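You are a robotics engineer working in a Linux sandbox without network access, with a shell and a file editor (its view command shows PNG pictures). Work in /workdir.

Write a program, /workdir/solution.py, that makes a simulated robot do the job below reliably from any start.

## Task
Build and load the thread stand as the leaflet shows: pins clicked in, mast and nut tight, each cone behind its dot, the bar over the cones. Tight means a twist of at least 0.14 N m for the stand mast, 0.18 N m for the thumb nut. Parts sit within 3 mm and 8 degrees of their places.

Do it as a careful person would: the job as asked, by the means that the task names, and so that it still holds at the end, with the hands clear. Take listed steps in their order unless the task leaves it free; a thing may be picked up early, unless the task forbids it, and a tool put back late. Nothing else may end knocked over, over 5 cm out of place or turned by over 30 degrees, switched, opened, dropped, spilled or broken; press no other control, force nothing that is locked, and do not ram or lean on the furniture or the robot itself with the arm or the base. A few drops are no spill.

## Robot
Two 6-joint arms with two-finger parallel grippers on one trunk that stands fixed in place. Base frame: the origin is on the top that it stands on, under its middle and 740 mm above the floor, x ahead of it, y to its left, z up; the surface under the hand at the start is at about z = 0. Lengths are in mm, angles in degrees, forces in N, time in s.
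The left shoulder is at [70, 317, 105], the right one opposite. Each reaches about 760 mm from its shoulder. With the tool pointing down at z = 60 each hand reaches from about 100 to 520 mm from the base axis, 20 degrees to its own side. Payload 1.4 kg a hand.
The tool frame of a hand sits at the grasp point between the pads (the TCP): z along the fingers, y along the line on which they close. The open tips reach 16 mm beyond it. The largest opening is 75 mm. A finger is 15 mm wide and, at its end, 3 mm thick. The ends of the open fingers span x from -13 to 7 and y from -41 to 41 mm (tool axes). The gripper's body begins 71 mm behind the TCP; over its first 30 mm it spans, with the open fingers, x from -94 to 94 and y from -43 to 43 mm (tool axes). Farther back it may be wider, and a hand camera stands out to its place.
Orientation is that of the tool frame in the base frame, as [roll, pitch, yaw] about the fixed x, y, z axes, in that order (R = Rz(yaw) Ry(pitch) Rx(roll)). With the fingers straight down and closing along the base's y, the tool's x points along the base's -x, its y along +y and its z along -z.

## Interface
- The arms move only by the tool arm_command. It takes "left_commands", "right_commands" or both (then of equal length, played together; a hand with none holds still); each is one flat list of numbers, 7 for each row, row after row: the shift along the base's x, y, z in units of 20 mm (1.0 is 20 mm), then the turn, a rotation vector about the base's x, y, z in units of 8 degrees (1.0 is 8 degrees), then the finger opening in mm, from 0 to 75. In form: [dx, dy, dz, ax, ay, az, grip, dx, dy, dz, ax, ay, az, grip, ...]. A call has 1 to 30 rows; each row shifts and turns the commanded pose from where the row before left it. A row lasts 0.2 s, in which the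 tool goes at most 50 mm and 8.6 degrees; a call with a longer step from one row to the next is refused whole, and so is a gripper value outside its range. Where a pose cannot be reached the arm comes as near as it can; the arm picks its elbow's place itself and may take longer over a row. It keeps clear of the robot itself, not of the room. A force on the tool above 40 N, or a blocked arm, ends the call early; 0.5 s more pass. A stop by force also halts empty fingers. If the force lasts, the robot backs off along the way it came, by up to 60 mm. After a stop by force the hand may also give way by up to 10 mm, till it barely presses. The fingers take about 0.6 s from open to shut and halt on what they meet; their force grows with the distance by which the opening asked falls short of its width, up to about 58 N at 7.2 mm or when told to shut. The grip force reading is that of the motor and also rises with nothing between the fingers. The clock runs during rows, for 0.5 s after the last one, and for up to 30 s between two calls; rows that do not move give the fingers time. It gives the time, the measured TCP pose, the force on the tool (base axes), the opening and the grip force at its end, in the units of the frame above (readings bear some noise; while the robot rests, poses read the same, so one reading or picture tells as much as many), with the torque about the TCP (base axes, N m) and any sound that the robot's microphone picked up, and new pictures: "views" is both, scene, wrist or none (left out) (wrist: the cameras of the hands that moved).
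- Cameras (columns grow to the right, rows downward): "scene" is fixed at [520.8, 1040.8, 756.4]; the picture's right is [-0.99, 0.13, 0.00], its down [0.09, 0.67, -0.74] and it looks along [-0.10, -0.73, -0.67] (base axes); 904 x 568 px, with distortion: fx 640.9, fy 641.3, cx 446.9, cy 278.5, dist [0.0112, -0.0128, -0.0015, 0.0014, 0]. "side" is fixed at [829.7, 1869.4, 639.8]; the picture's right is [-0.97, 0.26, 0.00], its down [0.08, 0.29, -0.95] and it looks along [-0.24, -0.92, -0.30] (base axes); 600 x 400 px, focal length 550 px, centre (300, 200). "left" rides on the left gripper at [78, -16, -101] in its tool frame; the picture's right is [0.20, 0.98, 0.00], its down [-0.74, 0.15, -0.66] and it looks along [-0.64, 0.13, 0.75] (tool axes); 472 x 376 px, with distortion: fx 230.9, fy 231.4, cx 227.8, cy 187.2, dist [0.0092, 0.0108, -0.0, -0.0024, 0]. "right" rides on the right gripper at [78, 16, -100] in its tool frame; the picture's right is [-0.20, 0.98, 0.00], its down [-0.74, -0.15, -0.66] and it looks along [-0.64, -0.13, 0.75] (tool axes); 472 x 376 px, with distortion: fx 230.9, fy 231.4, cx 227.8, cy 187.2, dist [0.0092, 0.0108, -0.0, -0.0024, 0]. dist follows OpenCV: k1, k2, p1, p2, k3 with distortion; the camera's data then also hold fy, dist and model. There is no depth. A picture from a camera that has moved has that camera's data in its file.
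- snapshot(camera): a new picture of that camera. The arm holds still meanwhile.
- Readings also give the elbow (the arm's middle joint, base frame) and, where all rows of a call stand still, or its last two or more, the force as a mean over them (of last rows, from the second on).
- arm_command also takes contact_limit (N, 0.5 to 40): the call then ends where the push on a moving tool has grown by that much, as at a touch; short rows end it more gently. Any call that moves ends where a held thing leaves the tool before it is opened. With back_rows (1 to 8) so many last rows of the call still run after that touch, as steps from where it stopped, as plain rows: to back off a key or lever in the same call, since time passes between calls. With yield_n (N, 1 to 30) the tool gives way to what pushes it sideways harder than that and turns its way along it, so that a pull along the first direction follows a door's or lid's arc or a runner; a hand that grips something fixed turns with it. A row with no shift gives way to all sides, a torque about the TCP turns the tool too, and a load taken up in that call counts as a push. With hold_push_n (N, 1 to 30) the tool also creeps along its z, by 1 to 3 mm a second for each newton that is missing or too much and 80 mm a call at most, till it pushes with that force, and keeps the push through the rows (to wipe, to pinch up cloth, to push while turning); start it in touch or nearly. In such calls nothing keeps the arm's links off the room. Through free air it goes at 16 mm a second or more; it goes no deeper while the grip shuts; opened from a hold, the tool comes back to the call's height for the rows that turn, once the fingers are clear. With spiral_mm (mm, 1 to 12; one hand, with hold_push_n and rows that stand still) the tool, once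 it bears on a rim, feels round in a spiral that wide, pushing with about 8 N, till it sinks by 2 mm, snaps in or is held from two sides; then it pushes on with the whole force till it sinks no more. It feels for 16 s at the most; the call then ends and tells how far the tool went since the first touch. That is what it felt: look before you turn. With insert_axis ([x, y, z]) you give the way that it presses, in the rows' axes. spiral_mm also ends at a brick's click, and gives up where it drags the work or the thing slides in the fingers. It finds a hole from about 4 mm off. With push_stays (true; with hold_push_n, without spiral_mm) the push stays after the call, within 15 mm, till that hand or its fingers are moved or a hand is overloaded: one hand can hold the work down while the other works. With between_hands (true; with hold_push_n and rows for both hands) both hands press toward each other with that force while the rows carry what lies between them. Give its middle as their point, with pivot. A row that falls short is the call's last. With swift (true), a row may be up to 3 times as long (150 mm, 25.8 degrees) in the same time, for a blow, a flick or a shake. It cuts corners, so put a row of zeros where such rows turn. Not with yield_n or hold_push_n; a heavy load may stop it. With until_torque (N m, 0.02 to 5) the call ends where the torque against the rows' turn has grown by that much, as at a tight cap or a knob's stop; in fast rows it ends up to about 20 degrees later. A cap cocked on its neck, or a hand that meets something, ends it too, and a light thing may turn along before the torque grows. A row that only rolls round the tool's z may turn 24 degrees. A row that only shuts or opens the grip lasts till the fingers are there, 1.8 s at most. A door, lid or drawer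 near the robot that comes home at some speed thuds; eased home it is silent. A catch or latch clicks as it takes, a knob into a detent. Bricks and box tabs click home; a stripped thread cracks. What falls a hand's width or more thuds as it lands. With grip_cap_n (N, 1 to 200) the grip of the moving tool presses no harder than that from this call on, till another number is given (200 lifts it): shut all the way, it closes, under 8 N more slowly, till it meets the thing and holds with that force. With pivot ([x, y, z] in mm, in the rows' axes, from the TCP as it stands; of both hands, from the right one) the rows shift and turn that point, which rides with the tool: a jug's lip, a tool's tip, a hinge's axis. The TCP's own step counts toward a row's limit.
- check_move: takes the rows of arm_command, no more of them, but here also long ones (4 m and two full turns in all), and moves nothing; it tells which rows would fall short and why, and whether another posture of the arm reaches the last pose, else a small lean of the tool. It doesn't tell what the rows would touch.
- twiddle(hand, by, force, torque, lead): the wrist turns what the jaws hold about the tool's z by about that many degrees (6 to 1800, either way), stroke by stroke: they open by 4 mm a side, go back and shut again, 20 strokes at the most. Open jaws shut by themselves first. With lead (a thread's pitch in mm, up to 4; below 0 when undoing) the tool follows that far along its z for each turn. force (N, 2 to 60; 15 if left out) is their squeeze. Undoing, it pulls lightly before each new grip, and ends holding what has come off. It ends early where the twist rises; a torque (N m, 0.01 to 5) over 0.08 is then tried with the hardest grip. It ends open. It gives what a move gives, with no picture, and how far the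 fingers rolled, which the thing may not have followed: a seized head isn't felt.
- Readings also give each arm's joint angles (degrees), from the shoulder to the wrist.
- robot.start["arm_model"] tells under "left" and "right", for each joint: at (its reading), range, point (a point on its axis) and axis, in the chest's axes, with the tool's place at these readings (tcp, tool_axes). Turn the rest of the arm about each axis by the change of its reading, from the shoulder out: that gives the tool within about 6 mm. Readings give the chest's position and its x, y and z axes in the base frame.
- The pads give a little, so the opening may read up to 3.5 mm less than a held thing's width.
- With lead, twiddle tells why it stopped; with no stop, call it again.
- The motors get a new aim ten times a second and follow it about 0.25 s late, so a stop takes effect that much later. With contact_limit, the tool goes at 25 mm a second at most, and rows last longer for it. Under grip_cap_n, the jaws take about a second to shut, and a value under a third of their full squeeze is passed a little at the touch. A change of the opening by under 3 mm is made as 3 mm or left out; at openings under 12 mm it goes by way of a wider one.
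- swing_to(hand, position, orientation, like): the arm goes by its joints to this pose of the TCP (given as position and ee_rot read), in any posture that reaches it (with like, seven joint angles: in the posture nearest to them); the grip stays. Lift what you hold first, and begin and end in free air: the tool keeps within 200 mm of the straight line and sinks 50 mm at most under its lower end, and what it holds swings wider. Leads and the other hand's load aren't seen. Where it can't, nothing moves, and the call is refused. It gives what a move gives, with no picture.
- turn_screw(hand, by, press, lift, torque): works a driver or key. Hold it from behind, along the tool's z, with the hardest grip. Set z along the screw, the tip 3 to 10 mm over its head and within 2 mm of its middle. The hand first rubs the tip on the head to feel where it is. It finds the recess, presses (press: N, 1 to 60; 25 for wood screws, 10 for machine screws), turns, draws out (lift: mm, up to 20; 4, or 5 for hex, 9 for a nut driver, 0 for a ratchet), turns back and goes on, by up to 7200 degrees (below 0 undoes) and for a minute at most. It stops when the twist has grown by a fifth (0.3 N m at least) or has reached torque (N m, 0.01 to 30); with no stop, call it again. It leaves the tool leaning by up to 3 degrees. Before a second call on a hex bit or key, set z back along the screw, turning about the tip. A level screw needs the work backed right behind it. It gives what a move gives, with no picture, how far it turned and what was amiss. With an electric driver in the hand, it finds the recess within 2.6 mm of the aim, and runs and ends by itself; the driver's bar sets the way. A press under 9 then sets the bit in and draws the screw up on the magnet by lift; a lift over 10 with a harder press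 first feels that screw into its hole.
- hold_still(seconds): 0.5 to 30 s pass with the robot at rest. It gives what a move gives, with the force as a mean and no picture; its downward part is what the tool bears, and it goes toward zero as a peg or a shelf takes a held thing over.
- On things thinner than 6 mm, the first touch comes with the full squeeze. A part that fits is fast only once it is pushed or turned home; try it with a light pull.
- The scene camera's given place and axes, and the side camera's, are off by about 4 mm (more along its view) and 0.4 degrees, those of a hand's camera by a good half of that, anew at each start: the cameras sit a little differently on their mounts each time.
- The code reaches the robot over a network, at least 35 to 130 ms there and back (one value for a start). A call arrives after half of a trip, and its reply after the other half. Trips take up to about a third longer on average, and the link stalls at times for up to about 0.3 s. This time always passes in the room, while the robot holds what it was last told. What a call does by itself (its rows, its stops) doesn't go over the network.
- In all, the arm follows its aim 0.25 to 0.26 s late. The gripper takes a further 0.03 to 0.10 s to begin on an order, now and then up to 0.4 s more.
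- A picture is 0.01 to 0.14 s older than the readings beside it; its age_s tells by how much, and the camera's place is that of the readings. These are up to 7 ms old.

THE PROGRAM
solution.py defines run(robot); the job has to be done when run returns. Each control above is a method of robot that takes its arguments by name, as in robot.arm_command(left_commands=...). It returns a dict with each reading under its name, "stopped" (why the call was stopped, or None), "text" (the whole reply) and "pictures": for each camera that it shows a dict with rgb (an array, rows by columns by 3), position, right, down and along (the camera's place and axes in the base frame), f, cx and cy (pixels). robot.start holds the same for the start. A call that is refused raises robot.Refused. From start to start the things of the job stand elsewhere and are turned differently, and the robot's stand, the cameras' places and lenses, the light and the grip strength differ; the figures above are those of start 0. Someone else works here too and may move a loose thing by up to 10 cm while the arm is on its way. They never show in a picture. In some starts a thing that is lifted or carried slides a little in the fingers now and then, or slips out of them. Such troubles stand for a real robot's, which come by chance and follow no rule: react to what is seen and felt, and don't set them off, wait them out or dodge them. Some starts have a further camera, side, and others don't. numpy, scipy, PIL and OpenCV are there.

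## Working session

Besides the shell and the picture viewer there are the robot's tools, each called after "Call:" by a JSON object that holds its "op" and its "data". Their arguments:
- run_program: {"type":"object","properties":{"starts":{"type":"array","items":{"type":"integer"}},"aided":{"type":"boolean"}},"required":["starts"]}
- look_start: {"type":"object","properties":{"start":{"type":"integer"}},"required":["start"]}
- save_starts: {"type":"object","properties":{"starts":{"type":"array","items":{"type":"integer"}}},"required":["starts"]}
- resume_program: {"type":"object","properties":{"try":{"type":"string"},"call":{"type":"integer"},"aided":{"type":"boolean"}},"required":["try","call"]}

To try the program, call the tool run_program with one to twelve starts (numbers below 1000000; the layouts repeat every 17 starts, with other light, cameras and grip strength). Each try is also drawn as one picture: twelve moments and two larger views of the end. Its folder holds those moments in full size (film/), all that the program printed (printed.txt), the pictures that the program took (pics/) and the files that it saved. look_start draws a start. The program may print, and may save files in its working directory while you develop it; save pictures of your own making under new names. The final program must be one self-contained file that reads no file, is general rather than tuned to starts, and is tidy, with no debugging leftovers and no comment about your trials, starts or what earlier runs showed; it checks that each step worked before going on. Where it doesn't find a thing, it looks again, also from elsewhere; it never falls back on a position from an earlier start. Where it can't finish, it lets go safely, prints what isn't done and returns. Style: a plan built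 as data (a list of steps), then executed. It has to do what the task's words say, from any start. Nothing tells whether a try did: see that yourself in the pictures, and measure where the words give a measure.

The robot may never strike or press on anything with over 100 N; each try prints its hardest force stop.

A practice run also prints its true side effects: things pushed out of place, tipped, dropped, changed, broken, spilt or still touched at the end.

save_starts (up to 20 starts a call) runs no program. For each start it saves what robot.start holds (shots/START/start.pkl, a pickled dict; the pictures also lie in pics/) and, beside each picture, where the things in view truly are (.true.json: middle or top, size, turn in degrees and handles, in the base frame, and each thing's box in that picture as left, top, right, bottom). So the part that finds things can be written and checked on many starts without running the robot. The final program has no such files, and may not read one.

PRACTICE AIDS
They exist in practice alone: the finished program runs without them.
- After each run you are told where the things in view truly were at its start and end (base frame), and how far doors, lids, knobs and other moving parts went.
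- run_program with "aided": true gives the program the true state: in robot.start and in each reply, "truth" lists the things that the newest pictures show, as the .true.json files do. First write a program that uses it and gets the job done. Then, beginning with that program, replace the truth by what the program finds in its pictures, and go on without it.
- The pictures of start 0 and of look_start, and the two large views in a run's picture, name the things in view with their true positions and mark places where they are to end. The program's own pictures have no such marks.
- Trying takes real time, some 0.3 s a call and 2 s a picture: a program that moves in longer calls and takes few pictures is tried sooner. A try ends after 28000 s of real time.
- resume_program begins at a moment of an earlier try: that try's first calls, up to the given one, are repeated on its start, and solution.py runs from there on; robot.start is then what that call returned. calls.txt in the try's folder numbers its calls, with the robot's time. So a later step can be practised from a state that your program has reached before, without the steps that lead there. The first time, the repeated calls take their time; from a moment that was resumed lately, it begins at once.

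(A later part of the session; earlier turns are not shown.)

```bash
cd /workdir && cat dev/src/40_vision.py; sed -n 1,185p dev/src/20_shapes.py
```

```text
# ---------------------------------------------------------------- seeing

WOOD = np.array([128.0, 95.0, 65.0])
HUES = [("wood", 0.28, -0.35), ("wood", 0.19, -0.2), ("grey", 0, 0), ("grey", 0.07, -0.17),
        ("mint", -0.22, -0.06), ("yellow", 0.15, -1.2), ("green", -0.8, -0.7), ("red", 1.3, 0),
        ("blue", -0.5, 0.6), ("blue", -0.25, 0.4), ("pink", 0.65, 0.22)]
HAND_SHADOW = 165.0  # this near to a hand's camera, white things may look darker than their ground
TONES = ["wood", "grey", "white", "dark", "mint", "pink", *THREAD_COLOURS]


def camera_pose(picture):
    u, _, vt = np.linalg.svd(np.array([picture[k] for k in ("right", "down", "along")], float).T)
    return pose(picture["position"], u @ vt)


class View:
    """A picture, with the frame of its camera and what blocks its sight."""

    def __init__(self, picture, camera, balls):
        self.camera, self.balls = camera, balls
        self.focal = np.array([picture["f"], picture.get("fy", picture["f"])])
        self.centre = np.array([picture["cx"], picture["cy"]])
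        self.lens = np.array(picture.get("dist", np.zeros(5)), float)
        self.image = cv2.GaussianBlur(picture["rgb"].astype(np.float32), (0, 0), 0.7)
        self.size = np.array(self.image.shape[1::-1])
        self.covered = np.zeros(self.image.shape[:2], np.uint8)
        self.labels, self.maps, self.support = None, {}, {}

    def pose(self):
        return self.camera.pose()

    def pixels(self, local):
        depth = np.maximum(local[..., 2], 1.0)
        x, y = local[..., 0] / depth, local[..., 1] / depth
        r2 = np.minimum(x * x + y * y, 4)
        k1, k2, p1, p2, k3 = self.lens
        grow = 1 + r2 * (k1 + r2 * (k2 + r2 * k3)) + 2 * (p1 * y + p2 * x)
        return np.stack([x * grow + p2 * r2, y * grow + p1 * r2], -1) * self.focal + self.centre

    def project(self, points):
        return self.pixels(carry(inv(self.pose()), points))

    def silhouette(self, pieces):
        """The mask of the convex hulls of sets of points, with a rim."""
        mask, to_local = np.zeros(self.image.shape[:2], np.uint8), inv(self.pose())
        for piece in pieces:
            local = carry(to_local, piece)
            if (local[:, 2] > 1).any():
                corners = self.pixels(local).clip(-3000, 3000).round().astype(np.int32)
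                cv2.fillConvexPoly(mask, cv2.convexHull(corners), 1)
        return cv2.dilate(mask, np.ones((7, 7), np.uint8))

    def lookup(self, array, uv):
        u, v = np.moveaxis(np.clip(uv + 0.5, 0, self.size - 1).astype(int), -1, 0)
        return array[v, u]

    def inside(self, uv):
        return ((uv > 3) & (uv < self.size - 4)).all(-1)

    def behind_robot(self, points):
        eye = self.pose()[:3, 3]
        centres, rays = self.balls[:, :3] - eye, unit(points - eye)
        along = rays @ centres.T
        miss = (centres ** 2).sum(1) - along ** 2
        return ((miss < self.balls[:, 3] ** 2) & (along > 0)
                & (along < norm(points - eye)[:, None])).any(1)

    def hidden(self, things=()):
        """The mask of all that the robot and the given things hide."""
        mask = self.covered | self.silhouette(carry(thing.pose(), piece) for thing in things
                                              for piece in thing.shape.hulls)
        local = carry(inv(self.pose()), self.balls[:, :3])
        for uv, depth, radius in zip(self.pixels(local), local[:, 2], self.balls[:, 3]):
            if depth > 2 * radius:
                cv2.circle(mask, uv.clip(-4000, 4000).astype(int).tolist(),
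                           int(self.focal[0] * (radius + 3) / depth), 1, -1)
        return mask

    def shows(self, points):
        """Which points lie in the picture, well clear of the robot."""
        uv = self.project(points)
        return self.inside(uv) & (self.lookup(cv2.dilate(self.hidden(), np.ones((31, 31))), uv) == 0)

    def balance(self, gain):
        """Bring the table's wood to its usual colour; returns the gain, for views without wood."""
        x, y = np.meshgrid(np.arange(100, 620, 8.0), np.arange(-500, 500, 8.0))
        uv = self.project(np.c_[x.ravel(), y.ravel(), 0 * x.ravel()])
        r, g, b = colours = self.lookup(self.image, uv[self.inside(uv)]).T
        wood = (r > 1.14 * g) & (r < 1.8 * g) & (g > 1.14 * b) & (g < 2.2 * b)
        if wood.sum() > 150:
            gain = WOOD / np.median(colours[:, wood], 1)
        self.image *= gain.astype(np.float32)
        return gain

    def tones(self):
        """Each pixel's index in TONES."""
        if self.labels is None:
            r, g, b = np.moveaxis(np.log(self.image + 8), -1, 0)
            nearest = np.argmin([(r - g - x) ** 2 + (b - g - y) ** 2 for _, x, y in HUES], 0)
            self.labels = np.array([TONES.index(hue[0]) for hue in HUES], np.int8)[nearest]
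            level, grey = self.image.max(2), self.labels == TONES.index("grey")
            self.labels[grey & (level > 125)] = TONES.index("white")
            self.labels[grey & (level < 85) | (level < 35)] = TONES.index("dark")
        return self.labels

    def wood_edges(self):
        """How much of an edge there is at each pixel, away from the coloured and white things."""
        if "edges" not in self.maps:
            level = np.log(self.image.mean(2) + 8)
            slope = np.hypot(cv2.Sobel(level, -1, 1, 0), cv2.Sobel(level, -1, 0, 1))
            gaudy = ~np.isin(self.tones(), [TONES.index(t) for t in ("wood", "grey", "dark")])
            gaudy = cv2.morphologyEx(gaudy.astype(np.uint8), cv2.MORPH_OPEN, np.ones((4, 4)))
            slope[cv2.dilate(gaudy, np.ones((7, 7))) > 0] = 0.1
            self.maps["edges"] = cv2.GaussianBlur(slope.clip(0, 0.5), (0, 0), 1)
        return self.maps["edges"]


def strength(difference, contrast):
    """How well colour steps from outside to inside an edge agree with its tone."""
    signed = (difference * contrast).sum(-1)
    return np.where(contrast.any(-1), signed, norm(difference) * 0.8)


class Edges:
    """The outline points of a group of things that a view shows."""

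    def __init__(self, view, group, others):
        self.view, self.group = view, group
        eye = view.pose()[:3, 3]
        rows, owner = [], []
        for k, thing in enumerate(group):
            T = thing.pose()
            local_eye = carry(inv(T), eye)
            found = thing.outline(local_eye, 4 * max(norm(local_eye), 110) / view.focal[0])
            if thing.shape:
                near = found[:, :3] + 1.2 * unit(found[:, 6:9])
                far = near + 60 * unit(near - local_eye)
                found = found[(found[:, 12] == 0) | ~thing.shape.blocks(near, far)
                              | ~found[:, 9:12].any(1)]
            points = carry(T, found[:, :3])
            uv = view.project(points)
            keep = view.inside(uv) & ((points - eye) @ view.pose()[:3, 2] > 20)
            if thing.shape:
                keep &= (view.lookup(view.covered, uv) == 0) & ~view.behind_robot(points)
            rows.append(np.c_[found, points, found[:, 3:6] @ T[:3, :3].T,
                              found[:, 6:9] @ T[:3, :3].T][keep])
            owner += [k] * keep.sum()
        rows, owner = np.vstack(rows), np.array(owner, int)
        for thing in others:
            if len(rows):
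                to_local = inv(thing.pose())
                free = ~thing.shape.blocks(carry(to_local, rows[:, 13:16]), carry(to_local, eye))
                rows, owner = rows[free], owner[free]
        self.local, self.contrast, self.owner = rows[:, :3], rows[:, 9:12], owner
        self.on_rim = rows[:, 12] == 0
        points = rows[:, 13:16]
        self.contrast[(self.contrast > 0).all(1) & (norm(points - eye) < HAND_SHADOW)] = 0
        uv = view.project(points)
        self.normal = unit(view.project(points + 0.1 * rows[:, 16:19]) - uv)[:, ::-1] * [1, -1]
        outward = view.project(points + 0.1 * rows[:, 19:22]) - uv
        self.normal *= np.where((outward * self.normal).sum(1) < 0, -1, 1)[:, None]

    def __len__(self):
        return len(self.owner)

    def points(self):
        poses = np.array([thing.pose() for thing in self.group])[self.owner]
        return np.einsum("nij,nj->ni", poses[:, :3, :3], self.local) + poses[:, :3, 3]

    def slopes(self):
        """How each point's pixel moves with each error of the belief."""
        view, points = self.view, self.points()
        T = view.pose()
        local = carry(inv(T), points)
        by_point = (T[:3, :2].T - (local[:, :2] / local[:, 2:])[:, :, None] * T[:3, 2]) \
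            * (view.focal / local[:, 2:])[:, :, None]
        by_twist = np.concatenate([by_point, np.cross(points[:, None], by_point)], 2)
        own = view.camera.twists()
        out = np.zeros((len(self), 2, own.shape[1]))
        for k, thing in enumerate(self.group):
            out[self.owner == k] = by_twist[self.owner == k] @ (thing.twists() - own)
        return out

    def agreement(self, uv, width, pick=slice(None)):
        """The share of the points that lie on a fitting colour step, for trial sets of pixels."""
        step = width * self.normal[pick]
        difference = (self.view.lookup(self.view.image, uv - step)
                      - self.view.lookup(self.view.image, uv + step))
        return np.clip(strength(difference, self.contrast[pick]) / 45, -0.3, 1).mean(-1)

    def search(self, reach):
        """The picture's edge next to each point: its pixel, its offset and a weight."""
        uv = self.view.project(self.points())
        s = np.arange(-reach - 1, reach + 1.01, 0.5)
        line = (uv[:, None] + s[:, None] * self.normal[:, None]).astype(np.float32)
        colours = cv2.remap(self.view.image, line, None, cv2.INTER_CUBIC,
                            borderMode=cv2.BORDER_REPLICATE)
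        g = strength(colours[:, :-2] - colours[:, 2:], self.contrast[:, None])
        peak = (g[:, 1:-1] >= g[:, 2:]) & (g[:, 1:-1] > g[:, :-2]) & (g[:, 1:-1] > 2.5)
        merit = peak * np.sqrt(g[:, 1:-1].clip(0)) * np.exp(-(s[2:-2] / reach) ** 2)
        best, row = merit.argmax(1), np.arange(len(uv))
        a, b, c = (g[row, best + k] for k in range(3))
        offset = s[best + 2] + np.clip(0.25 * (a - c) / np.minimum(a - 2 * b + c, -1e-6), -0.3, 0.3)
        weight = np.clip(b / 12, 0, 1) * (merit.max(1) > 0)
        return uv + offset[:, None] * self.normal, offset, weight

    def support(self):
        """For each thing of the group: its number of points, and the share that lie on edges. The
        sides of a slab would fit anywhere along it, so its holes have to fit as well."""
        if not len(self):
            return [(0, 0.0)] * len(self.group)
        _, offset, weight = self.search(2)
        good = (np.abs(offset) < 1.1) & (weight > 0.3)
        out = []
        for k, thing in enumerate(self.group):
            own, holes = good[self.owner == k], good[(self.owner == k) & self.on_rim]
            share = own.sum() / max(len(own), 1)
            if len(holes) >= 20 and thing.shape and thing.shape.slabs:
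                share = min(share, holes.mean() * 1.5)
            out.append((len(own), share))
        return out


def rough_fit(edges, cov, limit):
    """Try the errors that move the outline most on a grid; returns the best, and the grid's step."""
    pick = slice(None, None, max(1, len(edges) // 200))
    slopes = edges.slopes()[pick]
    values, vectors = np.linalg.eigh(cov)
    root = vectors * np.sqrt(values.clip(0))
    across = np.einsum("nk,nkj->nj", edges.normal[pick], slopes) @ root
    values, vectors = np.linalg.eigh(across.T @ across / len(across))
    sizes, modes = np.sqrt(values[:-5:-1].clip(1e-9)), root @ vectors[:, :-5:-1]
    reach, step = np.minimum(3 * sizes, limit), 1.2
    while np.prod(2 * (reach / step).astype(int) + 1) > 4000:
        step *= 1.15
    grid = np.array(list(itertools.product(*(np.arange(-n, n + 1) for n in
                                             (reach / step).astype(int))))) * step / sizes
    uv = edges.view.project(edges.points()[pick]) + np.einsum("nkj,hj->hnk", slopes @ modes, grid)
    merit = edges.agreement(uv, 0.6 + 0.8 * step, pick) - 0.008 * (grid ** 2).sum(1)
    return modes @ grid[merit.argmax()], step


def fit(belief, view, group, others, needed=0.5, leeway=1000.0):
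    """Update the belief from the group's outline in a view, if enough of it lies on edges.
    The outline is sought within leeway mm. Returns each thing's number of visible outline points and
    the share of them on edges."""
    edges = Edges(view, group, others)
    if len(edges) < 15:
        return [(0, 0.0)] * len(group)
    saved, cov = belief.save(), belief.cov
    total, step = np.zeros(len(cov)), np.inf
    limit = leeway * view.focal[0] / np.median(norm(edges.points() - view.pose()[:3, 3]))
    for _ in range(3):
        if step > 2 and len(edges) >= 15:
            change, step = rough_fit(edges, cov, min(limit, 2.5 * step))
            belief.nudge(change)
            total += change
            edges = Edges(view, group, others)
    for k, reach in enumerate((5, 4, 3, 2.5, 2, 1.5)):
        if len(edges) < 15:
            belief.restore(saved)
            return [(0, 0.0)] * len(group)
        target, _, weight = edges.search(reach)
        H = np.einsum("nk,nkj->nj", edges.normal, edges.slopes())
        miss = ((target - view.project(edges.points())) * edges.normal).sum(1)
        change = np.zeros(len(cov))
        for _ in range(3):
            weighted = H.T * weight / (1 + ((miss - H @ change) / (0.3 * reach)) ** 2)
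            gain = cov @ np.linalg.inv(np.eye(len(cov)) + weighted @ H @ cov)
            change = gain @ (weighted @ (miss + H @ total)) - total
        belief.nudge(change)
        total += change
        if k in (1, 3):
            edges = Edges(view, group, others)
    support = edges.support()
    if sum(n * share for n, share in support) < needed * len(edges):
        belief.restore(saved)
    else:
        belief.cov = (gain + gain.T) / 2
    return support


# ---------------------------------------------------------------- the shapes of the things

# Weights of red, green and blue by which a thing of that tone stands out from what lies round it.
CONTRAST = {None: (0, 0, 0), "white": (0.35, 0.15, 0.5), "dark": (-0.6, -0.4, 0),
            "mint": (-1, 0.5, 0.5), "red": (0.8, -0.8, 0), "green": (-0.5, 1, -0.5),
            "blue": (-0.7, 0, 0.7), "yellow": (0.3, 0.4, -0.7), "pink": (0.5, -1, 0.5)}
THREAD_COLOURS = ("yellow", "green", "red", "blue")


class Shape:
    """Upright round bodies (x, y, [(radius, z), ...], tone), rims on level faces
    (x, y, z, radius, tone inside) and slabs (half x, half y, low z, high z, tone)."""

    def __init__(self, bodies=(), rims=(), slabs=()):
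        self.bodies, self.rims, self.slabs = bodies, rims, slabs
        self.drums = np.array([(x, y, z0, z1, r0, r1) for x, y, profile, _ in bodies
                               for (r0, z0), (r1, z1) in zip(profile, profile[1:]) if z1 > z0],
                              float).reshape(-1, 6)
        self.height = max([*self.drums[:, 3], *(slab[3] for slab in slabs)])
        self.radius = max([*(norm(self.drums[:, :2]) + self.drums[:, 4:].max(1)),
                           *(np.hypot(*slab[:2]) for slab in slabs)])
        ring = np.array([towards(a) for a in range(0, 360, 30)])
        self.hulls = [np.vstack([(x, y, z0) + r0 * ring, (x, y, z1) + r1 * ring])
                      for x, y, z0, z1, r0, r1 in self.drums]
        self.hulls += [np.array(list(itertools.product((-hx, hx), (-hy, hy), (low, high))))
                       for hx, hy, low, high, _ in slabs]

    def outline(self, eye, step):
        """Rows of (point, tangent, outward direction, contrast, is-contour) as seen from eye."""
        rows = []

        def add(points, tangent, outward, tone, contour):
            rows.append(np.hstack([np.broadcast_to(a, (len(points), np.shape(a)[-1])) for a in
                                   (points, tangent, outward, CONTRAST[tone], [contour])]))

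        def circle(x, y, z, r):
            count = max(12, int(2 * np.pi * r / step))
            a = np.arange(count) * 2 * np.pi / count
            radial = np.c_[np.cos(a), np.sin(a), 0 * a]
            return (x, y, z) + r * radial, np.cross(UP, radial), radial

        def line(a, b):
            count = max(1, int(norm(b - a) / step))
            return a + (np.arange(count)[:, None] + 0.5) / count * (b - a), unit(b - a)

        for x, y, profile, tone in self.bodies:
            corners = np.array([(0, profile[0][1]), *profile, (0, profile[-1][1])], float)
            faces = unit(np.diff(corners, axis=0)[:, ::-1] * [1, -1])
            for (r, z), below, above in zip(profile, faces, faces[1:]):
                if below[0] * above[1] - below[1] * above[0] <= 0:
                    continue
                points, tangent, radial = circle(x, y, z, r)
                front = [((eye - points) * (f[0] * radial + f[1] * UP)).sum(1) > 0
                         for f in (below, above)]
                middle = unit(below + above)
                k = front[0] != front[1]
                add(points[k], tangent[k], middle[0] * radial[k] + middle[1] * UP, tone, 1)
                if tone is None and below @ above < 0.5:
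                    k = front[0] & front[1]
                    add(points[k], tangent[k], radial[k], None, 0)
            for (r0, z0), (r1, z1) in zip(profile, profile[1:]):
                away = eye - (x, y, 0)
                ratio = (r0 + (r1 - r0) * (eye[2] - z0) / max(z1 - z0, 1e-6)) / norm(away[:2])
                if z1 - z0 < 1 or abs(ratio) >= 1:
                    continue
                for sense in (-1, 1):
                    radial = towards(bearing(away) + sense * np.arccos(ratio) / DEG)
                    add(*line((x, y, z0) + r0 * radial, (x, y, z1) + r1 * radial), radial, tone, 1)
        for x, y, z, r, tone in self.rims:
            if eye[2] > z:
                add(*circle(x, y, z, r), tone, 0)
        for hx, hy, low, high, tone in self.slabs:
            for out, reach, half in (((1, 0, 0), hx, hy), ((-1, 0, 0), hx, hy),
                                     ((0, 1, 0), hy, hx), ((0, -1, 0), hy, hx)):
                out = np.array(out, float)
                z = low if eye @ out > reach else high
                middle, along = reach * out + z * UP, (half - 3) * np.cross(UP, out)
                add(*line(middle - along, middle + along), out + (UP if z == high else -UP), tone, 1)
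        return np.vstack(rows)

    def blocks(self, start, end):
        """Which of the straight lines from start to end run through the shape."""
        way = end - start
        way = np.where(np.abs(way) < 1e-9, 1e-9, way)
        hit = np.zeros(len(start), bool)
        for hx, hy, low, high, _ in self.slabs:
            a = ([0.3 - hx, 0.3 - hy, low + 0.3] - start) / way
            b = ([hx - 0.3, hy - 0.3, high - 0.3] - start) / way
            hit |= np.minimum(a, b).max(1).clip(0) < np.maximum(a, b).min(1).clip(None, 1)
        x, y, z0, z1, r0, r1 = self.drums.T[:, :, None]
        a, b = (z0 + 0.05 - start[:, 2]) / way[:, 2], (z1 - 0.05 - start[:, 2]) / way[:, 2]
        first, last = np.minimum(a, b).clip(0), np.maximum(a, b).clip(None, 1)
        slope = (r1 - r0) / (z1 - z0)
        px, py = start[:, 0] - x, start[:, 1] - y
        r, dr = r0 - 0.3 + slope * (start[:, 2] - z0), slope * way[:, 2]
        square = way[:, 0] ** 2 + way[:, 1] ** 2 - dr ** 2
        linear = px * way[:, 0] + py * way[:, 1] - r * dr
        nearest = np.clip(-linear / np.maximum(square, 1e-9), first, last)
        inside = np.min([(square * t + 2 * linear) * t for t in (first, nearest, last)], 0)
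        return hit | ((first < last) & (inside + px ** 2 + py ** 2 - r ** 2 < 0)).any(0)

    def distance(self, points):
        """How far points lie from the shape; below zero inside it."""
        gaps = [np.stack([np.abs(points[:, 0]) - hx, np.abs(points[:, 1]) - hy,
                          np.maximum(low - points[:, 2], points[:, 2] - high)])
                for hx, hy, low, high, _ in self.slabs]
        for x, y, z0, z1, r0, r1 in self.drums:
            r = r0 + (r1 - r0) * np.clip((points[:, 2] - z0) / (z1 - z0), 0, 1)
            gaps.append(np.stack([np.hypot(points[:, 0] - x, points[:, 1] - y) - r,
                                  np.maximum(z0 - points[:, 2], points[:, 2] - z1)]))
        return np.min([np.sqrt((g.clip(0) ** 2).sum(0)) + g.max(0).clip(None, 0) for g in gaps], 0)

    def balls(self):
        """Balls (x, y, z, radius) along the shape's surface."""
        balls = []
        for x, y, z0, z1, r0, r1 in self.drums:
            size = min(r0, r1, 8, (z1 - z0) / 2)
            for t in np.linspace(0, 1, 1 + int((z1 - z0) / 12)):
                ring = r0 + t * (r1 - r0) - size
                centre = (x, y, z0 + size + t * (z1 - z0 - 2 * size))
                balls += [(*centre + ring * towards(a), size)
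                          for a in range(0, 360, 45 if ring > 5 else 120 if ring > 1 else 360)]
        for hx, hy, low, high, _ in self.slabs:
            r = (high - low) / 2
            for x in (r - hx, hx - r):
                balls += ball_chain((x, r - hy, low + r), (x, hy - r, low + r), r, int(hy / 7))
        return np.array(balls)


def rod(radius, low, high, tone=None, at=(0, 0)):
    return (*at, [(radius, low), (radius, high)], tone)


# The plate's x runs from the dots to the sockets, its y along their row.
ROW_X, DOT_X, RING_X, PLATE_TOP, BOSS_TOP, STUD_TOP = 18.0, -43.8, -36.5, 15.8, 29.7, 42.0
STATIONS = (135.1, 58.0, -58.0, -135.1)
RACK_MAST, RACK_PINS, RACK_FLOOR, RACK_TOP = -100.3, (-44.2, 3.8, 51.8, 99.8), 10.0, 25.8
PIN_LENGTH, MAST_SHOULDER, MAST_LENGTH = 82.0, 165.0, 185.0


def plate_shape(dots=(None,) * 4):
    return Shape(
        [rod(13, PLATE_TOP, BOSS_TOP - 0.2, at=(ROW_X, y)) for y in STATIONS]
        + [rod(11.5, PLATE_TOP, BOSS_TOP, at=(ROW_X, 0)), rod(3, BOSS_TOP, STUD_TOP, at=(ROW_X, 0)),
           rod(22.3, PLATE_TOP, 23, at=(RING_X, 0))],
        [(ROW_X, y, BOSS_TOP - 0.2, 6.2, "dark") for y in STATIONS]
        + [(DOT_X, y, PLATE_TOP, 8.8, tone) for y, tone in zip(STATIONS, dots)],
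        [(62, 174.6, 3.6, PLATE_TOP - 1.4, "mint")])


def cone_shape(colour):
    return Shape([(0, 0, [(27.8, 6), (20.4, 100)], colour), rod(13.5, 100, 108, "white")],
                 [(0, 0, 108, 10.3, "dark")])


SHAPES = {
    "plate": plate_shape(),
    "rack": Shape([rod(12.4, RACK_FLOOR, RACK_TOP, at=(0, y)) for y in (RACK_MAST, *RACK_PINS)],
                  [(0, y, RACK_TOP, 7.6, "dark") for y in RACK_PINS]
                  + [(0, RACK_MAST, RACK_TOP, 9.8, "dark")], [(24.3, 124.7, 0, 9.5, None)]),
    "easel": Shape(slabs=[(60, 208, 0, 115, None)]),
    "leaflet": Shape(slabs=[(150, 208, -3, 0, "white")]),
    "mast": Shape([rod(8, 0, MAST_SHOULDER), rod(12, 120.8, 146.8, "dark"),
                   rod(2.7, MAST_SHOULDER, MAST_LENGTH)]),
    "pin": Shape([(0, 0, [(6, 0), (6, 76), (3.5, PIN_LENGTH)], None)]),
    "holder": Shape([(0, 0, [(27.9, 0), (27.9, 4), (17.5, 4), (14.8, 35.8), (12.2, 40)], "white")],
                    [(0, 0, 40, 6.1, "dark")]),
    "bar": Shape(rims=[(0, 0, 10, 3.5, "dark")] + [(0, y, 10, 4.7, "dark") for y in STATIONS],
                 slabs=[(11, 150, 0, 10, "white")]),
    "nut": Shape([rod(14.5, 3, 18, "dark")], [(0, 0, 18, 3.5, "dark")]),
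    "cushion": Shape([rod(19, 0, 21),
                      (0, 0, [(18.6, 21), (17.2, 24), (14, 28), (8.6, 31.5), (2, 33)], "pink")]),
}


def on_its_side(dip, radius, length):
    """The pose of a fallen thing: its middle over the origin, its top towards y, its x down."""
    R = rot((-dip * DEG, 0, 0)) @ [[0, -1, 0], [0, 0, 1], [-1, 0, 0]]
    return pose((0, -length / 2, radius), R)


FALLEN = {"cone": on_its_side(4.5, 28.2, 108), "pin": on_its_side(0, 6, PIN_LENGTH),
          "mast": on_its_side(-1.9, 8, MAST_LENGTH)}
```

```bash
cd /workdir && cat dev/src/10_kin.py; cat dev/rp.py; cat dev/dry.py; cat tmp/e12.py; cat dev/nt.sh dev/tr.sh; ls runs | tail -14
```

```text
# ---------------------------------------------------------------- the robot's build

SIGN = {"left": 1.0, "right": -1.0}
JOINT_LOW = np.array([-148.0, -88, 14, -88, 2, -118])
JOINT_HIGH = np.array([173.0, 118, 175, 88, 178, 118])
UPPER_ARM, FOREARM, FOREARM_DROP, WRIST, HAND, HAND_OFFSET = 264.0, 245.0, 60.0, 74.0, 166.3, 44.0
OPEN, LINK_BALLS = 75.0, 14
STIFFNESS = np.array([80, 80, 80, 10, 10, 10]) * DEG  # of the joints, in N m per degree
FRICTION_LAG = np.array([0.3, 0.58, 0.6, 0.55, 0.42, 0.38])


def arm_base(side):
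    return np.array([60.0, 300 * SIGN[side], 105.0])


def forward(side, q):
    """Tool poses, and a point on and the direction of each joint's axis, for rows of angles."""
    s = SIGN[side]
    q = np.atleast_2d(q)[:, :, None] * DEG
    out = np.cos(q[:, 0]) * [1, 0, 0] - s * np.sin(q[:, 0]) * [0, 1, 0]
    across = np.cross(UP, out)

    def leaning(angle):
        return np.sin(angle) * out + np.cos(angle) * UP

    base = np.broadcast_to(arm_base(side), out.shape)
    shoulder = base + 20 * out
    elbow = shoulder + UPPER_ARM * leaning(q[:, 1])
    bend = q[:, 1] + q[:, 2]
    wrist = elbow + FOREARM * leaning(bend) - FOREARM_DROP * leaning(bend + np.pi / 2)
    link, side_axis = leaning(bend + q[:, 3]), leaning(bend + q[:, 3] + np.pi / 2)
    knuckle = wrist + WRIST * link
    z = np.sin(q[:, 4]) * link - s * np.cos(q[:, 4]) * across
    x = np.cos(q[:, 5]) * side_axis - s * np.sin(q[:, 5]) * np.cross(z, side_axis)
    T = np.zeros((len(q), 4, 4))
    T[:, :3] = np.stack([x, np.cross(z, x), z, knuckle + HAND * z + HAND_OFFSET * x], -1)
    T[:, 3, 3] = 1
    points = np.stack([base, shoulder, elbow, wrist, knuckle, knuckle], 1)
    axes = np.stack([-s * UP + 0 * out, across, across, across, -s * side_axis, -s * z], 1)
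    return T, points, axes


def inverse(side, T):
    """Joint angles for tool poses, elbow up; NaN where the arm is too short."""
    s = SIGN[side]
    T = np.reshape(T, (-1, 4, 4))
    x, z = T[:, :3, 0], T[:, :3, 2]
    knuckle = T[:, :3, 3] - HAND_OFFSET * x - HAND * z - arm_base(side)
    out = unit(knuckle * [1, 1, 0])
    across = np.cross(UP, out)
    sideways = (z * across).sum(1)
    link = unit(z - sideways[:, None] * across)
    wrist = knuckle - WRIST * link
    r, h = (wrist * out).sum(1) - 20, wrist[:, 2]
    lower = np.hypot(FOREARM, FOREARM_DROP)
    c = (r * r + h * h - UPPER_ARM ** 2 - lower ** 2) / (2 * UPPER_ARM * lower)
    bend = np.arccos(np.where(np.abs(c) <= 1, c, np.nan))
    q2 = np.arctan2(r, h) - np.arctan2(lower * np.sin(bend), UPPER_ARM + lower * c)
    q3 = bend + np.arctan2(FOREARM_DROP, FOREARM)
    q4 = wrap(np.arctan2((link * out).sum(1), link[:, 2]) - q2 - q3, 2 * np.pi)
    side_axis = np.cross(across, link)
    q6 = -s * np.arctan2((x * np.cross(z, side_axis)).sum(1), (x * side_axis).sum(1))
    q1 = -s * np.arctan2(out[:, 1], out[:, 0])
    return np.stack([q1, q2, q3, q4, np.arccos(np.clip(-s * sideways, -1, 1)), q6], 1) / DEG


def joint_margin(q):
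    return np.nan_to_num(np.minimum(q - JOINT_LOW, JOINT_HIGH - q).min(-1), nan=-99.0)


def ball_chain(a, b, radius, count):
    return [(*p, radius) for p in np.linspace(a, b, count)]


def hand_balls(side, gap):
    """Balls (x, y, z, radius) that fill the hand, in its tool frame."""
    balls = []
    for z, far, thick in ((15, -8, 4), (9, -13, 4), (2, -19, 5), (-6, -26, 6.5), (-15, -34, 9),
                          (-27, -45, 14), (-41, -58, 20), (-58, -80, 25)):
        r = thick / 2
        for y in (-gap / 2 - r, gap / 2 + r):
            balls += ball_chain((5 - r, y, z), (far + r, y, z), r, 2 + int((5 - far) / (thick + 7)))
    for y in (-34, -11, 11, 34):
        balls += ball_chain((-10, y, -84), (-78, y, -84), 16, 4)
    balls += ball_chain((-44, 0, -112), (-44, 0, -170), 34, 3)
    balls += ball_chain((0, 4, -140), (66, 14, -116), 10, 5) + [(86, 17, -109, 20)]
    return np.array(balls) * [1, -SIGN[side], 1, 1]


def link_balls(points, axes, side):
    """Balls that fill wrist, forearm, elbow and upper arm, for rows of postures."""
    _, shoulder, elbow, wrist, knuckle, _ = np.moveaxis(points, 1, 0)
    balls = [(knuckle - 52 * -SIGN[side] * axes[:, 4], 40), (knuckle, 36), (wrist, 42)]
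    crest = elbow + FOREARM_DROP * unit(np.cross(wrist - elbow, axes[:, 2]))
    balls += [(wrist + t * (crest - wrist), 36) for t in (0.2, 0.4, 0.6, 0.8)]
    balls += [(crest, 48), (elbow, 56)]
    balls += [(elbow + t * (shoulder - elbow), 42) for t in (0.2, 0.4, 0.6, 0.8, 1)]
    return np.stack([np.c_[c, np.full(len(c), r)] for c, r in balls], 1)


def foot_balls(side):
    x, y, _ = arm_base(side)
    return np.array(ball_chain((x, y, 15), (x, y, 60), 44, 2))


def guard_balls(side):
    """The room round an arm's base plate that the robot keeps its hands out of."""
    x, y, _ = arm_base(side)
    return np.array(ball_chain((x, y - 66, 29), (x, y + 66, 29), 64, 5))


def shoulder_balls(side):
    """Balls that an arm fills in any posture."""
    x, y, z = arm_base(side)
    return np.array(ball_chain((x, y, 15), (x, y, z + 90), 46, 5))


POLE_BALLS = np.array(ball_chain((0, 0, 15), (0, 0, 60), 52, 2)
                      + ball_chain((0, 0, 100), (-165, 0, 620), 32, 13))

# Edges of a finger that the hand's camera sees against the background, from end to end, with the
# finger to their right; y counts outward from its pad.
FINGER_EDGES = (((-16.0, 0.2, 5), (-45.9, 2.1, -28)), ((5.0, 7.0, -7), (5.1, 3.5, 13)),
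                ((5.2, 22.1, -46), (5.2, 10.0, -17)))


def hand_outlines(side, gap):
    """Corner points of the convex pieces of the hand that block its own camera's view."""
    pieces = [[(x, y, z) for x, z in ((-45, -72), (-8, -72), (0, -112)) for y in (-47, 47)],
              [(4, y - gap / 2, z) for y in (-25, 36) for z in (-60, -68)]
              + [(-45, y - gap / 2, -68) for y in (-25, 36)]]
    for finger in (-1, 1):
        tip = [(5, 0, 18), (5, 3, 18), (-5, 0, 18), (-5, 3, 18)]
        waist = [(5, 0, -11), (5, 7.5, -11), (-30, 1, -11), (-30, 7.5, -11)]
        root = [(5, 3, -65), (5, 25, -52), (5, 25, -65), (-75, 4, -60), (-58, 25, -60)]
        for piece in (tip + waist, waist + root):
            pieces.append([(x, finger * (gap / 2 + y), z) for x, y, z in piece])
    return [np.array(piece, float) * [1, -SIGN[side], 1] for piece in pieces]


import sys;sys.path.insert(0,'/workdir/dev')
from vt import *
class R: pass
def world_of(L,cls=World):
    r=R();r.start=L[0][2];return cls(r)
def feed(w,e):
    if 'left_position' in e[2]:
        for a in w.arms.values(): a.read(e[2])
def tonepic(v):
    pal=np.array([(128,95,65),(110,110,110),(255,255,255),(0,0,0),(130,200,180),(255,100,170),(230,200,0),(0,160,0),(200,0,0),(0,0,220)],np.uint8)
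    im=pal[v.tones()];im[v.hidden()>0]//=2;im[v.hidden()>0,2]+=90;return im
def aims(L):
    """yield (i, side, aim q, read q, joint torque) from a log, tracking the commanded pose"""
    w=world_of(L);C={s:forward(s,w.arms[s].q)[0][0] for s in SIGN}
    for i,e in enumerate(L[1:],1):
        if 'left_position' not in e[2]: continue
        feed(w,e)
        for s in SIGN:
            rows=e[1].get(s+'_commands')
            if rows is None: continue
            for r in np.reshape(rows,(-1,7)): C[s]=pose(C[s][:3,3]+20*r[:3],rot(r[3:6]*8*DEG)@C[s][:3,:3])
            a=w.arms[s];T,P,A=[x[0] for x in forward(s,a.q)]
            tau=np.cross(A,T[:3,3]-P)@a.force/1000+A@a.torque
            if e[2]['stopped'] or 'out of reach' in e[2]['text']: C[s]=T;continue
            yield i,s,inverse(s,C[s])[0],a.q,tau
import sol as _sol
def load_cp(path):
    import base64,zlib,io
    _sol.LOG=None
    return _sol._U(io.BytesIO(zlib.decompress(base64.b64decode(open(path).read())))).load()
def aims2(L,cp):
    w,_=load_cp(cp);C={s:forward(s,w.arms[s].aim)[0][0] for s in SIGN}
    for i,e in enumerate(L[1:],1):
        if 'left_position' not in e[2]: continue
        feed(w,e)
        for s in SIGN:
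            rows=e[1].get(s+'_commands')
            if rows is None: continue
            for r in np.reshape(rows,(-1,7)): C[s]=pose(C[s][:3,3]+20*r[:3],rot(r[3:6]*8*DEG)@C[s][:3,:3])
            a=w.arms[s];T,P,A=[x[0] for x in forward(s,a.q)]
            yield i,s,inverse(s,C[s])[0],a.q,np.cross(A,T[:3,3]-P)@a.force/1000+A@a.torque
"""kinematic dry run of the job: no robot, no pictures"""
import sys;sys.path.insert(0,'/workdir/dev')
from tw import *
import sol,collections
class V:
    support=collections.defaultdict(lambda:(100,1.0))
class Dry(Job):
    trace=''
    def play(s,arm,ends,**o):
        s.busy=arm;arm.aim=arm.q=np.array(ends[-1]);arm.joints.q=arm.q
        arm.gap=max(arm.grip,s.width) if arm.grip==0 else arm.grip
    def follow(s,arm,path,pace=0,push=None): s.play(arm,path)
    def look(s,name,picture=None): return V()
    def review(s): return V()
    def reconsider(s,*a): pass
    def centre_in_hand(s,arm): pass
    def close_on(s,reach,thing,sq): s.width=reach.grip.width;s.set_grip(reach.arm,0)
    def check_hold(s,arm): pass
    def click(s,reach): s.sounds="snap"
    def screw(s,*a): pass
    def inspect(s,*a): pass
    def swivel(s,bar): bar.value=pose(bar.value[:3,3])
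    def choose(s,step,later):
        c=super().choose(step,later);s.trace+=f' {c.take.arm.side[0]}{c.take.lean:.0f}h{c.take.grip.height:.0f}/{c.merit:.0f}'+('' if c.put.place.parent is s.plate else '>')
        return c
    def recover(s,t):
        if not s.trace.endswith(f'[{str(t)[:22]}]'): s.trace+=f'[{str(t)[:22]}]'
        super().recover(t)
sol.note=lambda *a:None
sol.checkpoint=lambda *a:None
def world(n,kind):
    w=layout(n,Dry);w.dots=THREAD_COLOURS
    for a in w.arms.values(): w.rise(a)
    for s in PLAN:
        if s.kind==kind: break
        P=[t for t in w.all(s.kind) if t.parent is not w.plate];P[0].put(w.plate,pose(s.foot),spread());w.done.add(s)
    return w
def fell(w,t,rng):
    balls=t.shape.balls()
    def room(T):
        pts=carry(T,balls[:,:3]);feet=np.vstack([POLE_BALLS[:1],*(foot_balls(s)[:1] for s in SIGN)])
        return min(min((o.shape.distance(carry(inv(o.pose()),pts))-balls[:,3]).min() for o in w.things if o is not t),(cdist(pts,feet[:,:3])-feet[:,3]-balls[:,3:]).min()-15,pts[:,0].min()-40)
    while True:
        p=t.at()+rng.uniform(0,.6)*(w.plate.at()-t.at())
        T=pose((*(p[:2]+rng.normal(size=2)*40),0),yaw=rng.uniform(0,360))@FALLEN[t.kind]
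        if room(T)>0: break
    if t.kind=='cone':
        apex=carry(T,(0,0,360))*[1,1,0];sense=rng.choice([-1,1])
        for k in range(int(rng.uniform(0,45)/.3)):
            N=turned(T,sense*UP*.3*DEG,apex)
            if room(N)<0: break
            T=N
    t.put(w.table,T,spread());return T,room(T)
import traceback
def run(robot):
    if 'STATE' in globals():
        w,x=restore(robot);w.survey=lambda:None
    else:
        r=Log(robot);w=r.w=Job(r)
    try: w.execute(PLAN)
    except Exception as e:
        note('FAIL',traceback.format_exc());print('FAIL',repr(e))
#!/bin/bash
# nt.sh RUN START a b [width] [grep -v pattern]
awk -v a=$3 -v b=$4 '{n=substr($1,2)+0} n>=a&&n<=b' /workdir/runs/$1_start$2/notes.txt | grep -v -e "${6:-XXXX}" -e 'stops so far: 1.\]$' | cut -c1-${5:-150}
#!/bin/bash
# tr.sh RUN [n]: troubles per start
for d in $(ls -d /workdir/runs/$1_start* | sort -V); do echo "== $(basename $d) probes: $(grep ' probe ' $d/notes.txt | awk '{print substr($4,1,3)}' | uniq -c | awk '{printf "%s%s ",$2,$1}') $(grep AUDIT $d/notes.txt | cut -d' ' -f3-)"; grep -e TROUBLE -e FOUND -e SLID -e REPLY -e ANEW -e FAIL -e GIVING $d/notes.txt | grep -v "\['heard: snap'\]" | sed -e 's/approached as far as the arm can: //' -e 's/  REPLY arm_command//' | cut -c1-150 | head -${2:-8}; done
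024_start5
024_start8
025_start0
025_start35
025_start36
025_start37
025_start40
025_start42
025_start45
025_start46
025_start48
025_start49
025_start50
025_start51
```

```bash
cd /workdir && cat dev/tw.py; python3 - <<'E'
import json,glob
for n in range(17):
    f=glob.glob(f'shots/{n}/pics/*scene*.true.json')
    if not f: continue
    d=json.load(open(f[0]))
    L=d if isinstance(d,list) else d.get('things',d)
    for t in L:
        if 'cushion' in t['name']: print(n,t['name'],t.get('middle'),t.get('size'))
E
dev/tr.sh 025 12 | head -30; tail -30 runs/025_start0/notes.txt | cut -c1-170
```

```text
from rp import *
def layout(n,cls=Mover):
    r=R();r.start=pickle.load(open(f'/workdir/shots/{n}/start.pkl','rb'));w=cls(r)
    V=[w.view('scene',r.start['pictures']['scene'])];v=V[0]
    w.plate=pl=w.discover(V,'plate')
    TR=truth(n)
    for o in TR:
        k=KIND.get(o['name'])
        if k in (None,'pin','mast'): continue
        col=None
        if k=='cone':
            col=max([c for c in THREAD_COLOURS if not w.all('cone',c)],key=lambda c:sum(v.lookup(v.tones(),v.project(np.array([*o['centre'][:2],z])))==TONES.index(c) for z in range(10,100,5)))
        w.add(k,w.table,pose((*o['centre'][:2],0),yaw=o['yaw']-90),spread(.3,.05,.02,.3),col)
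    m=[o for o in TR if o['name']=='stand mast'][0];ps=[o for o in TR if o['name']=='spool pin']
    d=np.mean([o['centre'][:2] for o in ps],0)-m['centre'][:2]
    w.rack=w.add('rack',w.table,pose((*m['centre'][:2],0),yaw=bearing(d)-90)@pose((0,-RACK_MAST,0)),spread(.7,.05,.02,.5))
    for r,val,s in IN_RACK: w.add(r,w.rack,val,s)
    ea=w.add('easel',w.table,pl.pose()@pose((250,-55,0)),spread(25,0,0,4));lf=w.add('leaflet',ea,LEAFLET_ON_EASEL,spread(1,1,.5,.1))
    w.trial(V,[lf],.45,100)
    return w
0 pin cushion None [38.0, 38.0, 33.0]
1 pin cushion None [38.0, 38.0, 33.0]
2 pin cushion None [38.0, 38.0, 33.0]
3 pin cushion None [38.0, 38.0, 33.0]
4 pin cushion None [38.0, 38.0, 33.0]
5 pin cushion None [38.0, 38.0, 33.0]
6 pin cushion None [38.0, 38.0, 33.0]
7 pin cushion None [38.0, 38.0, 33.0]
8 pin cushion None [38.0, 38.0, 33.0]
9 pin cushion None [38.0, 38.0, 33.0]
10 pin cushion None [38.0, 38.0, 33.0]
11 pin cushion None [38.0, 38.0, 33.0]
12 pin cushion None [38.0, 38.0, 33.0]
13 pin cushion None [38.0, 38.0, 33.0]
14 pin cushion None [38.0, 38.0, 33.0]
15 pin cushion None [38.0, 38.0, 33.0]
16 pin cushion None [38.0, 38.0, 33.0]
== 025_start0 probes: mas1 pin4 hol4 con4 bar1 nut1  
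#694 t1093 TROUBLE no arm can bring the cushion to its place
#697 t1095 TROUBLE no arm can bring the cushion to its place
#700 t1097 TROUBLE no arm can bring the cushion to its place
#703 t1099 TROUBLE no arm can bring the cushion to its place
#706 t1101 TROUBLE no arm can bring the cushion to its place
#709 t1104 TROUBLE no arm can bring the cushion to its place
#712 t1106 TROUBLE no arm can bring the cushion to its place
#715 t1108 GIVING UP no arm can bring the cushion to its place
== 025_start35 probes: mas5  
#18 t32 SLID mast 0.65 0.79 P[0.11 -0.07 -14.17][-1.07 0.63 -0.02]
#40 t58 SLID mast 0.79 0.94 P[-0.87 -2.40 0.13][-0.84 0.29 0.01]
#50 t74 TROUBLE the mast is not where it was
#74 t116 FOUND mast 6 P[622.80 544.89 8.00][3.65 88.05 -3.78]
#75 t116 TROUBLE no arm can bring the mast to its place
#78 t120 TROUBLE no arm can bring the mast to its place
#81 t122 TROUBLE no arm can bring the mast to its place
#84 t125 TROUBLE no arm can bring the mast to its place
#87 t127 TROUBLE no arm can bring the mast to its place
#90 t129 TROUBLE no arm can bring the mast to its place
#93 t132 GIVING UP no arm can bring the mast to its place
== 025_start36 probes: mas1 pin4 hol4 con4 bar3 nut1 cus1  AUDIT 0.63
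#429 t616 SLID yellow cone 0.56 0.64 P[-0.01 -0.05 -0.62][-0.09 -0.29 -0.01]
#429 t616 SLID yellow cone 0.64 0.87 P[-0.34 -0.37 0.41][-0.61 -1.66 -0.00]
#494 t691 SLID bar 0.60 0.66 P[-0.03 0.08 -0.37][0.05 0.02 0.01]
== 025_start37 probes: mas1 pin4 hol4 con4 bar1 nut1 cus1  AUDIT 8.32
AUDIT 3.21
#365 t529  None ['left hand out of reach, row 4 (row 4: the arm would meet the other arm; short by 4.0 mm and 0.0 degrees)']
#365 t529 TROUBLE the left arm fell short (out of reach)
#547 t755 SLID nut 0.76 0.94 P[1.33 1.00 -0.41][-0.65 0.73 -0.00]
#674 t1063 stroke 10 -20 0.18 0.22 [-0.90 -2.40 -0.80] [17.89 0.31 204.86]
#678 t1069 look left pla50/1.0 lea112/1.0 rac86/0.9 mas20/0.8 con23/1.0 con32/1.0 bar151/1.0 nut61/0.9
#678 t1069   settle [0.50 0.69 -0.63] 0.19
#679 t1070 closed nut 28.80 P[-1.79 -6.16 21.64][-91.29 118.77 29.32]
#680 t1076 stroke 75 -20 0.39 0.43 [-2.60 -3.30 0.80] [17.89 0.29 204.78]
#684 t1080 look left lea82/1.0 mas46/0.9 con66/0.8 con58/0.9 con35/0.9 bar221/0.9 nut61/0.8
#684 t1080   settle [-0.67 -2.19 0.96] 0.31
#685 t1081   settle [0.13 0.45 0.50] 0.26
#686 t1082 closed nut 28.20 P[-5.64 -1.50 20.49][-12.88 144.42 4.29]
#687 t1086 stroke 10 -20 0.46 0.50 [-2.60 -1.80 -0.60] [17.88 0.25 204.84]
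#691 t1090 look left pla31/1.0 lea73/1.0 mas42/0.9 con54/1.0 con65/1.0 bar176/1.0 nut61/0.9 cus29/0.9
#693 t1093 look left lea77/1.0 mas19/0.9 con51/1.0 con49/1.0 bar170/1.0 nut54/0.9 cus29/0.9
#693 t1093 MOUNTED nut P[17.88 0.26 204.85][-0.57 -0.21 0.00] 54 0.87
#693 t1093 CHECKPOINT 693
#694 t1093 look scene pla182/1.0 lea134/1.0 rac256/0.9 mas53/0.9 hol15/0.9 hol15/0.8 hol16/1.0 con63/1.0 con62/1.0 con60/1.0 con50/1.0 bar135/1.0 nut30/1.0 cus44/0.9
#694 t1093 TROUBLE no arm can bring the cushion to its place
#697 t1095 look scene pla182/1.0 lea133/1.0 rac256/0.8 mas53/0.9 hol15/0.9 hol15/0.8 hol16/1.0 con63/1.0 con62/1.0 con60/1.0 con49/1.0 bar135/1.0 nut30/1.0 cus44/0.9
#697 t1095 TROUBLE no arm can bring the cushion to its place
#700 t1097 look scene pla182/1.0 lea133/1.0 rac256/0.8 mas53/0.9 hol15/0.9 hol15/0.8 hol16/1.0 con63/1.0 con62/1.0 con60/1.0 con49/1.0 bar135/1.0 nut30/1.0 cus44/0.9
#700 t1097 TROUBLE no arm can bring the cushion to its place
#703 t1099 look scene pla182/1.0 lea133/1.0 rac256/0.9 mas53/0.9 hol15/0.9 hol15/0.8 hol16/1.0 con63/1.0 con62/1.0 con60/1.0 con49/1.0 bar135/1.0 nut29/1.0 cus44/0.9
#703 t1099 TROUBLE no arm can bring the cushion to its place
#706 t1101 look scene pla182/1.0 lea133/1.0 rac256/0.8 mas53/0.9 hol15/0.9 hol15/0.8 hol16/0.9 con63/1.0 con62/1.0 con60/1.0 con49/1.0 bar135/1.0 nut29/1.0 cus44/0.9
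#706 t1101 TROUBLE no arm can bring the cushion to its place
#709 t1104 look scene pla182/1.0 lea132/1.0 rac256/0.8 mas53/0.9 hol15/0.9 hol15/0.8 hol16/0.9 con63/1.0 con62/1.0 con60/1.0 con49/1.0 bar135/1.0 nut29/1.0 cus44/0.9
#709 t1104 TROUBLE no arm can bring the cushion to its place
#712 t1106 look scene pla182/1.0 lea132/1.0 rac256/0.9 mas53/0.9 hol15/0.9 hol15/0.8 hol16/1.0 con63/1.0 con62/1.0 con60/1.0 con49/1.0 bar135/1.0 nut29/1.0 cus44/0.9
#712 t1106 TROUBLE no arm can bring the cushion to its place
#715 t1108 look scene pla182/1.0 lea132/1.0 rac256/0.8 mas53/0.9 hol15/0.9 hol15/0.8 hol16/1.0 con63/1.0 con62/1.0 con60/1.0 con49/1.0 bar135/1.0 nut30/1.0 cus44/0.9
#715 t1108 GIVING UP no arm can bring the cushion to its place
```

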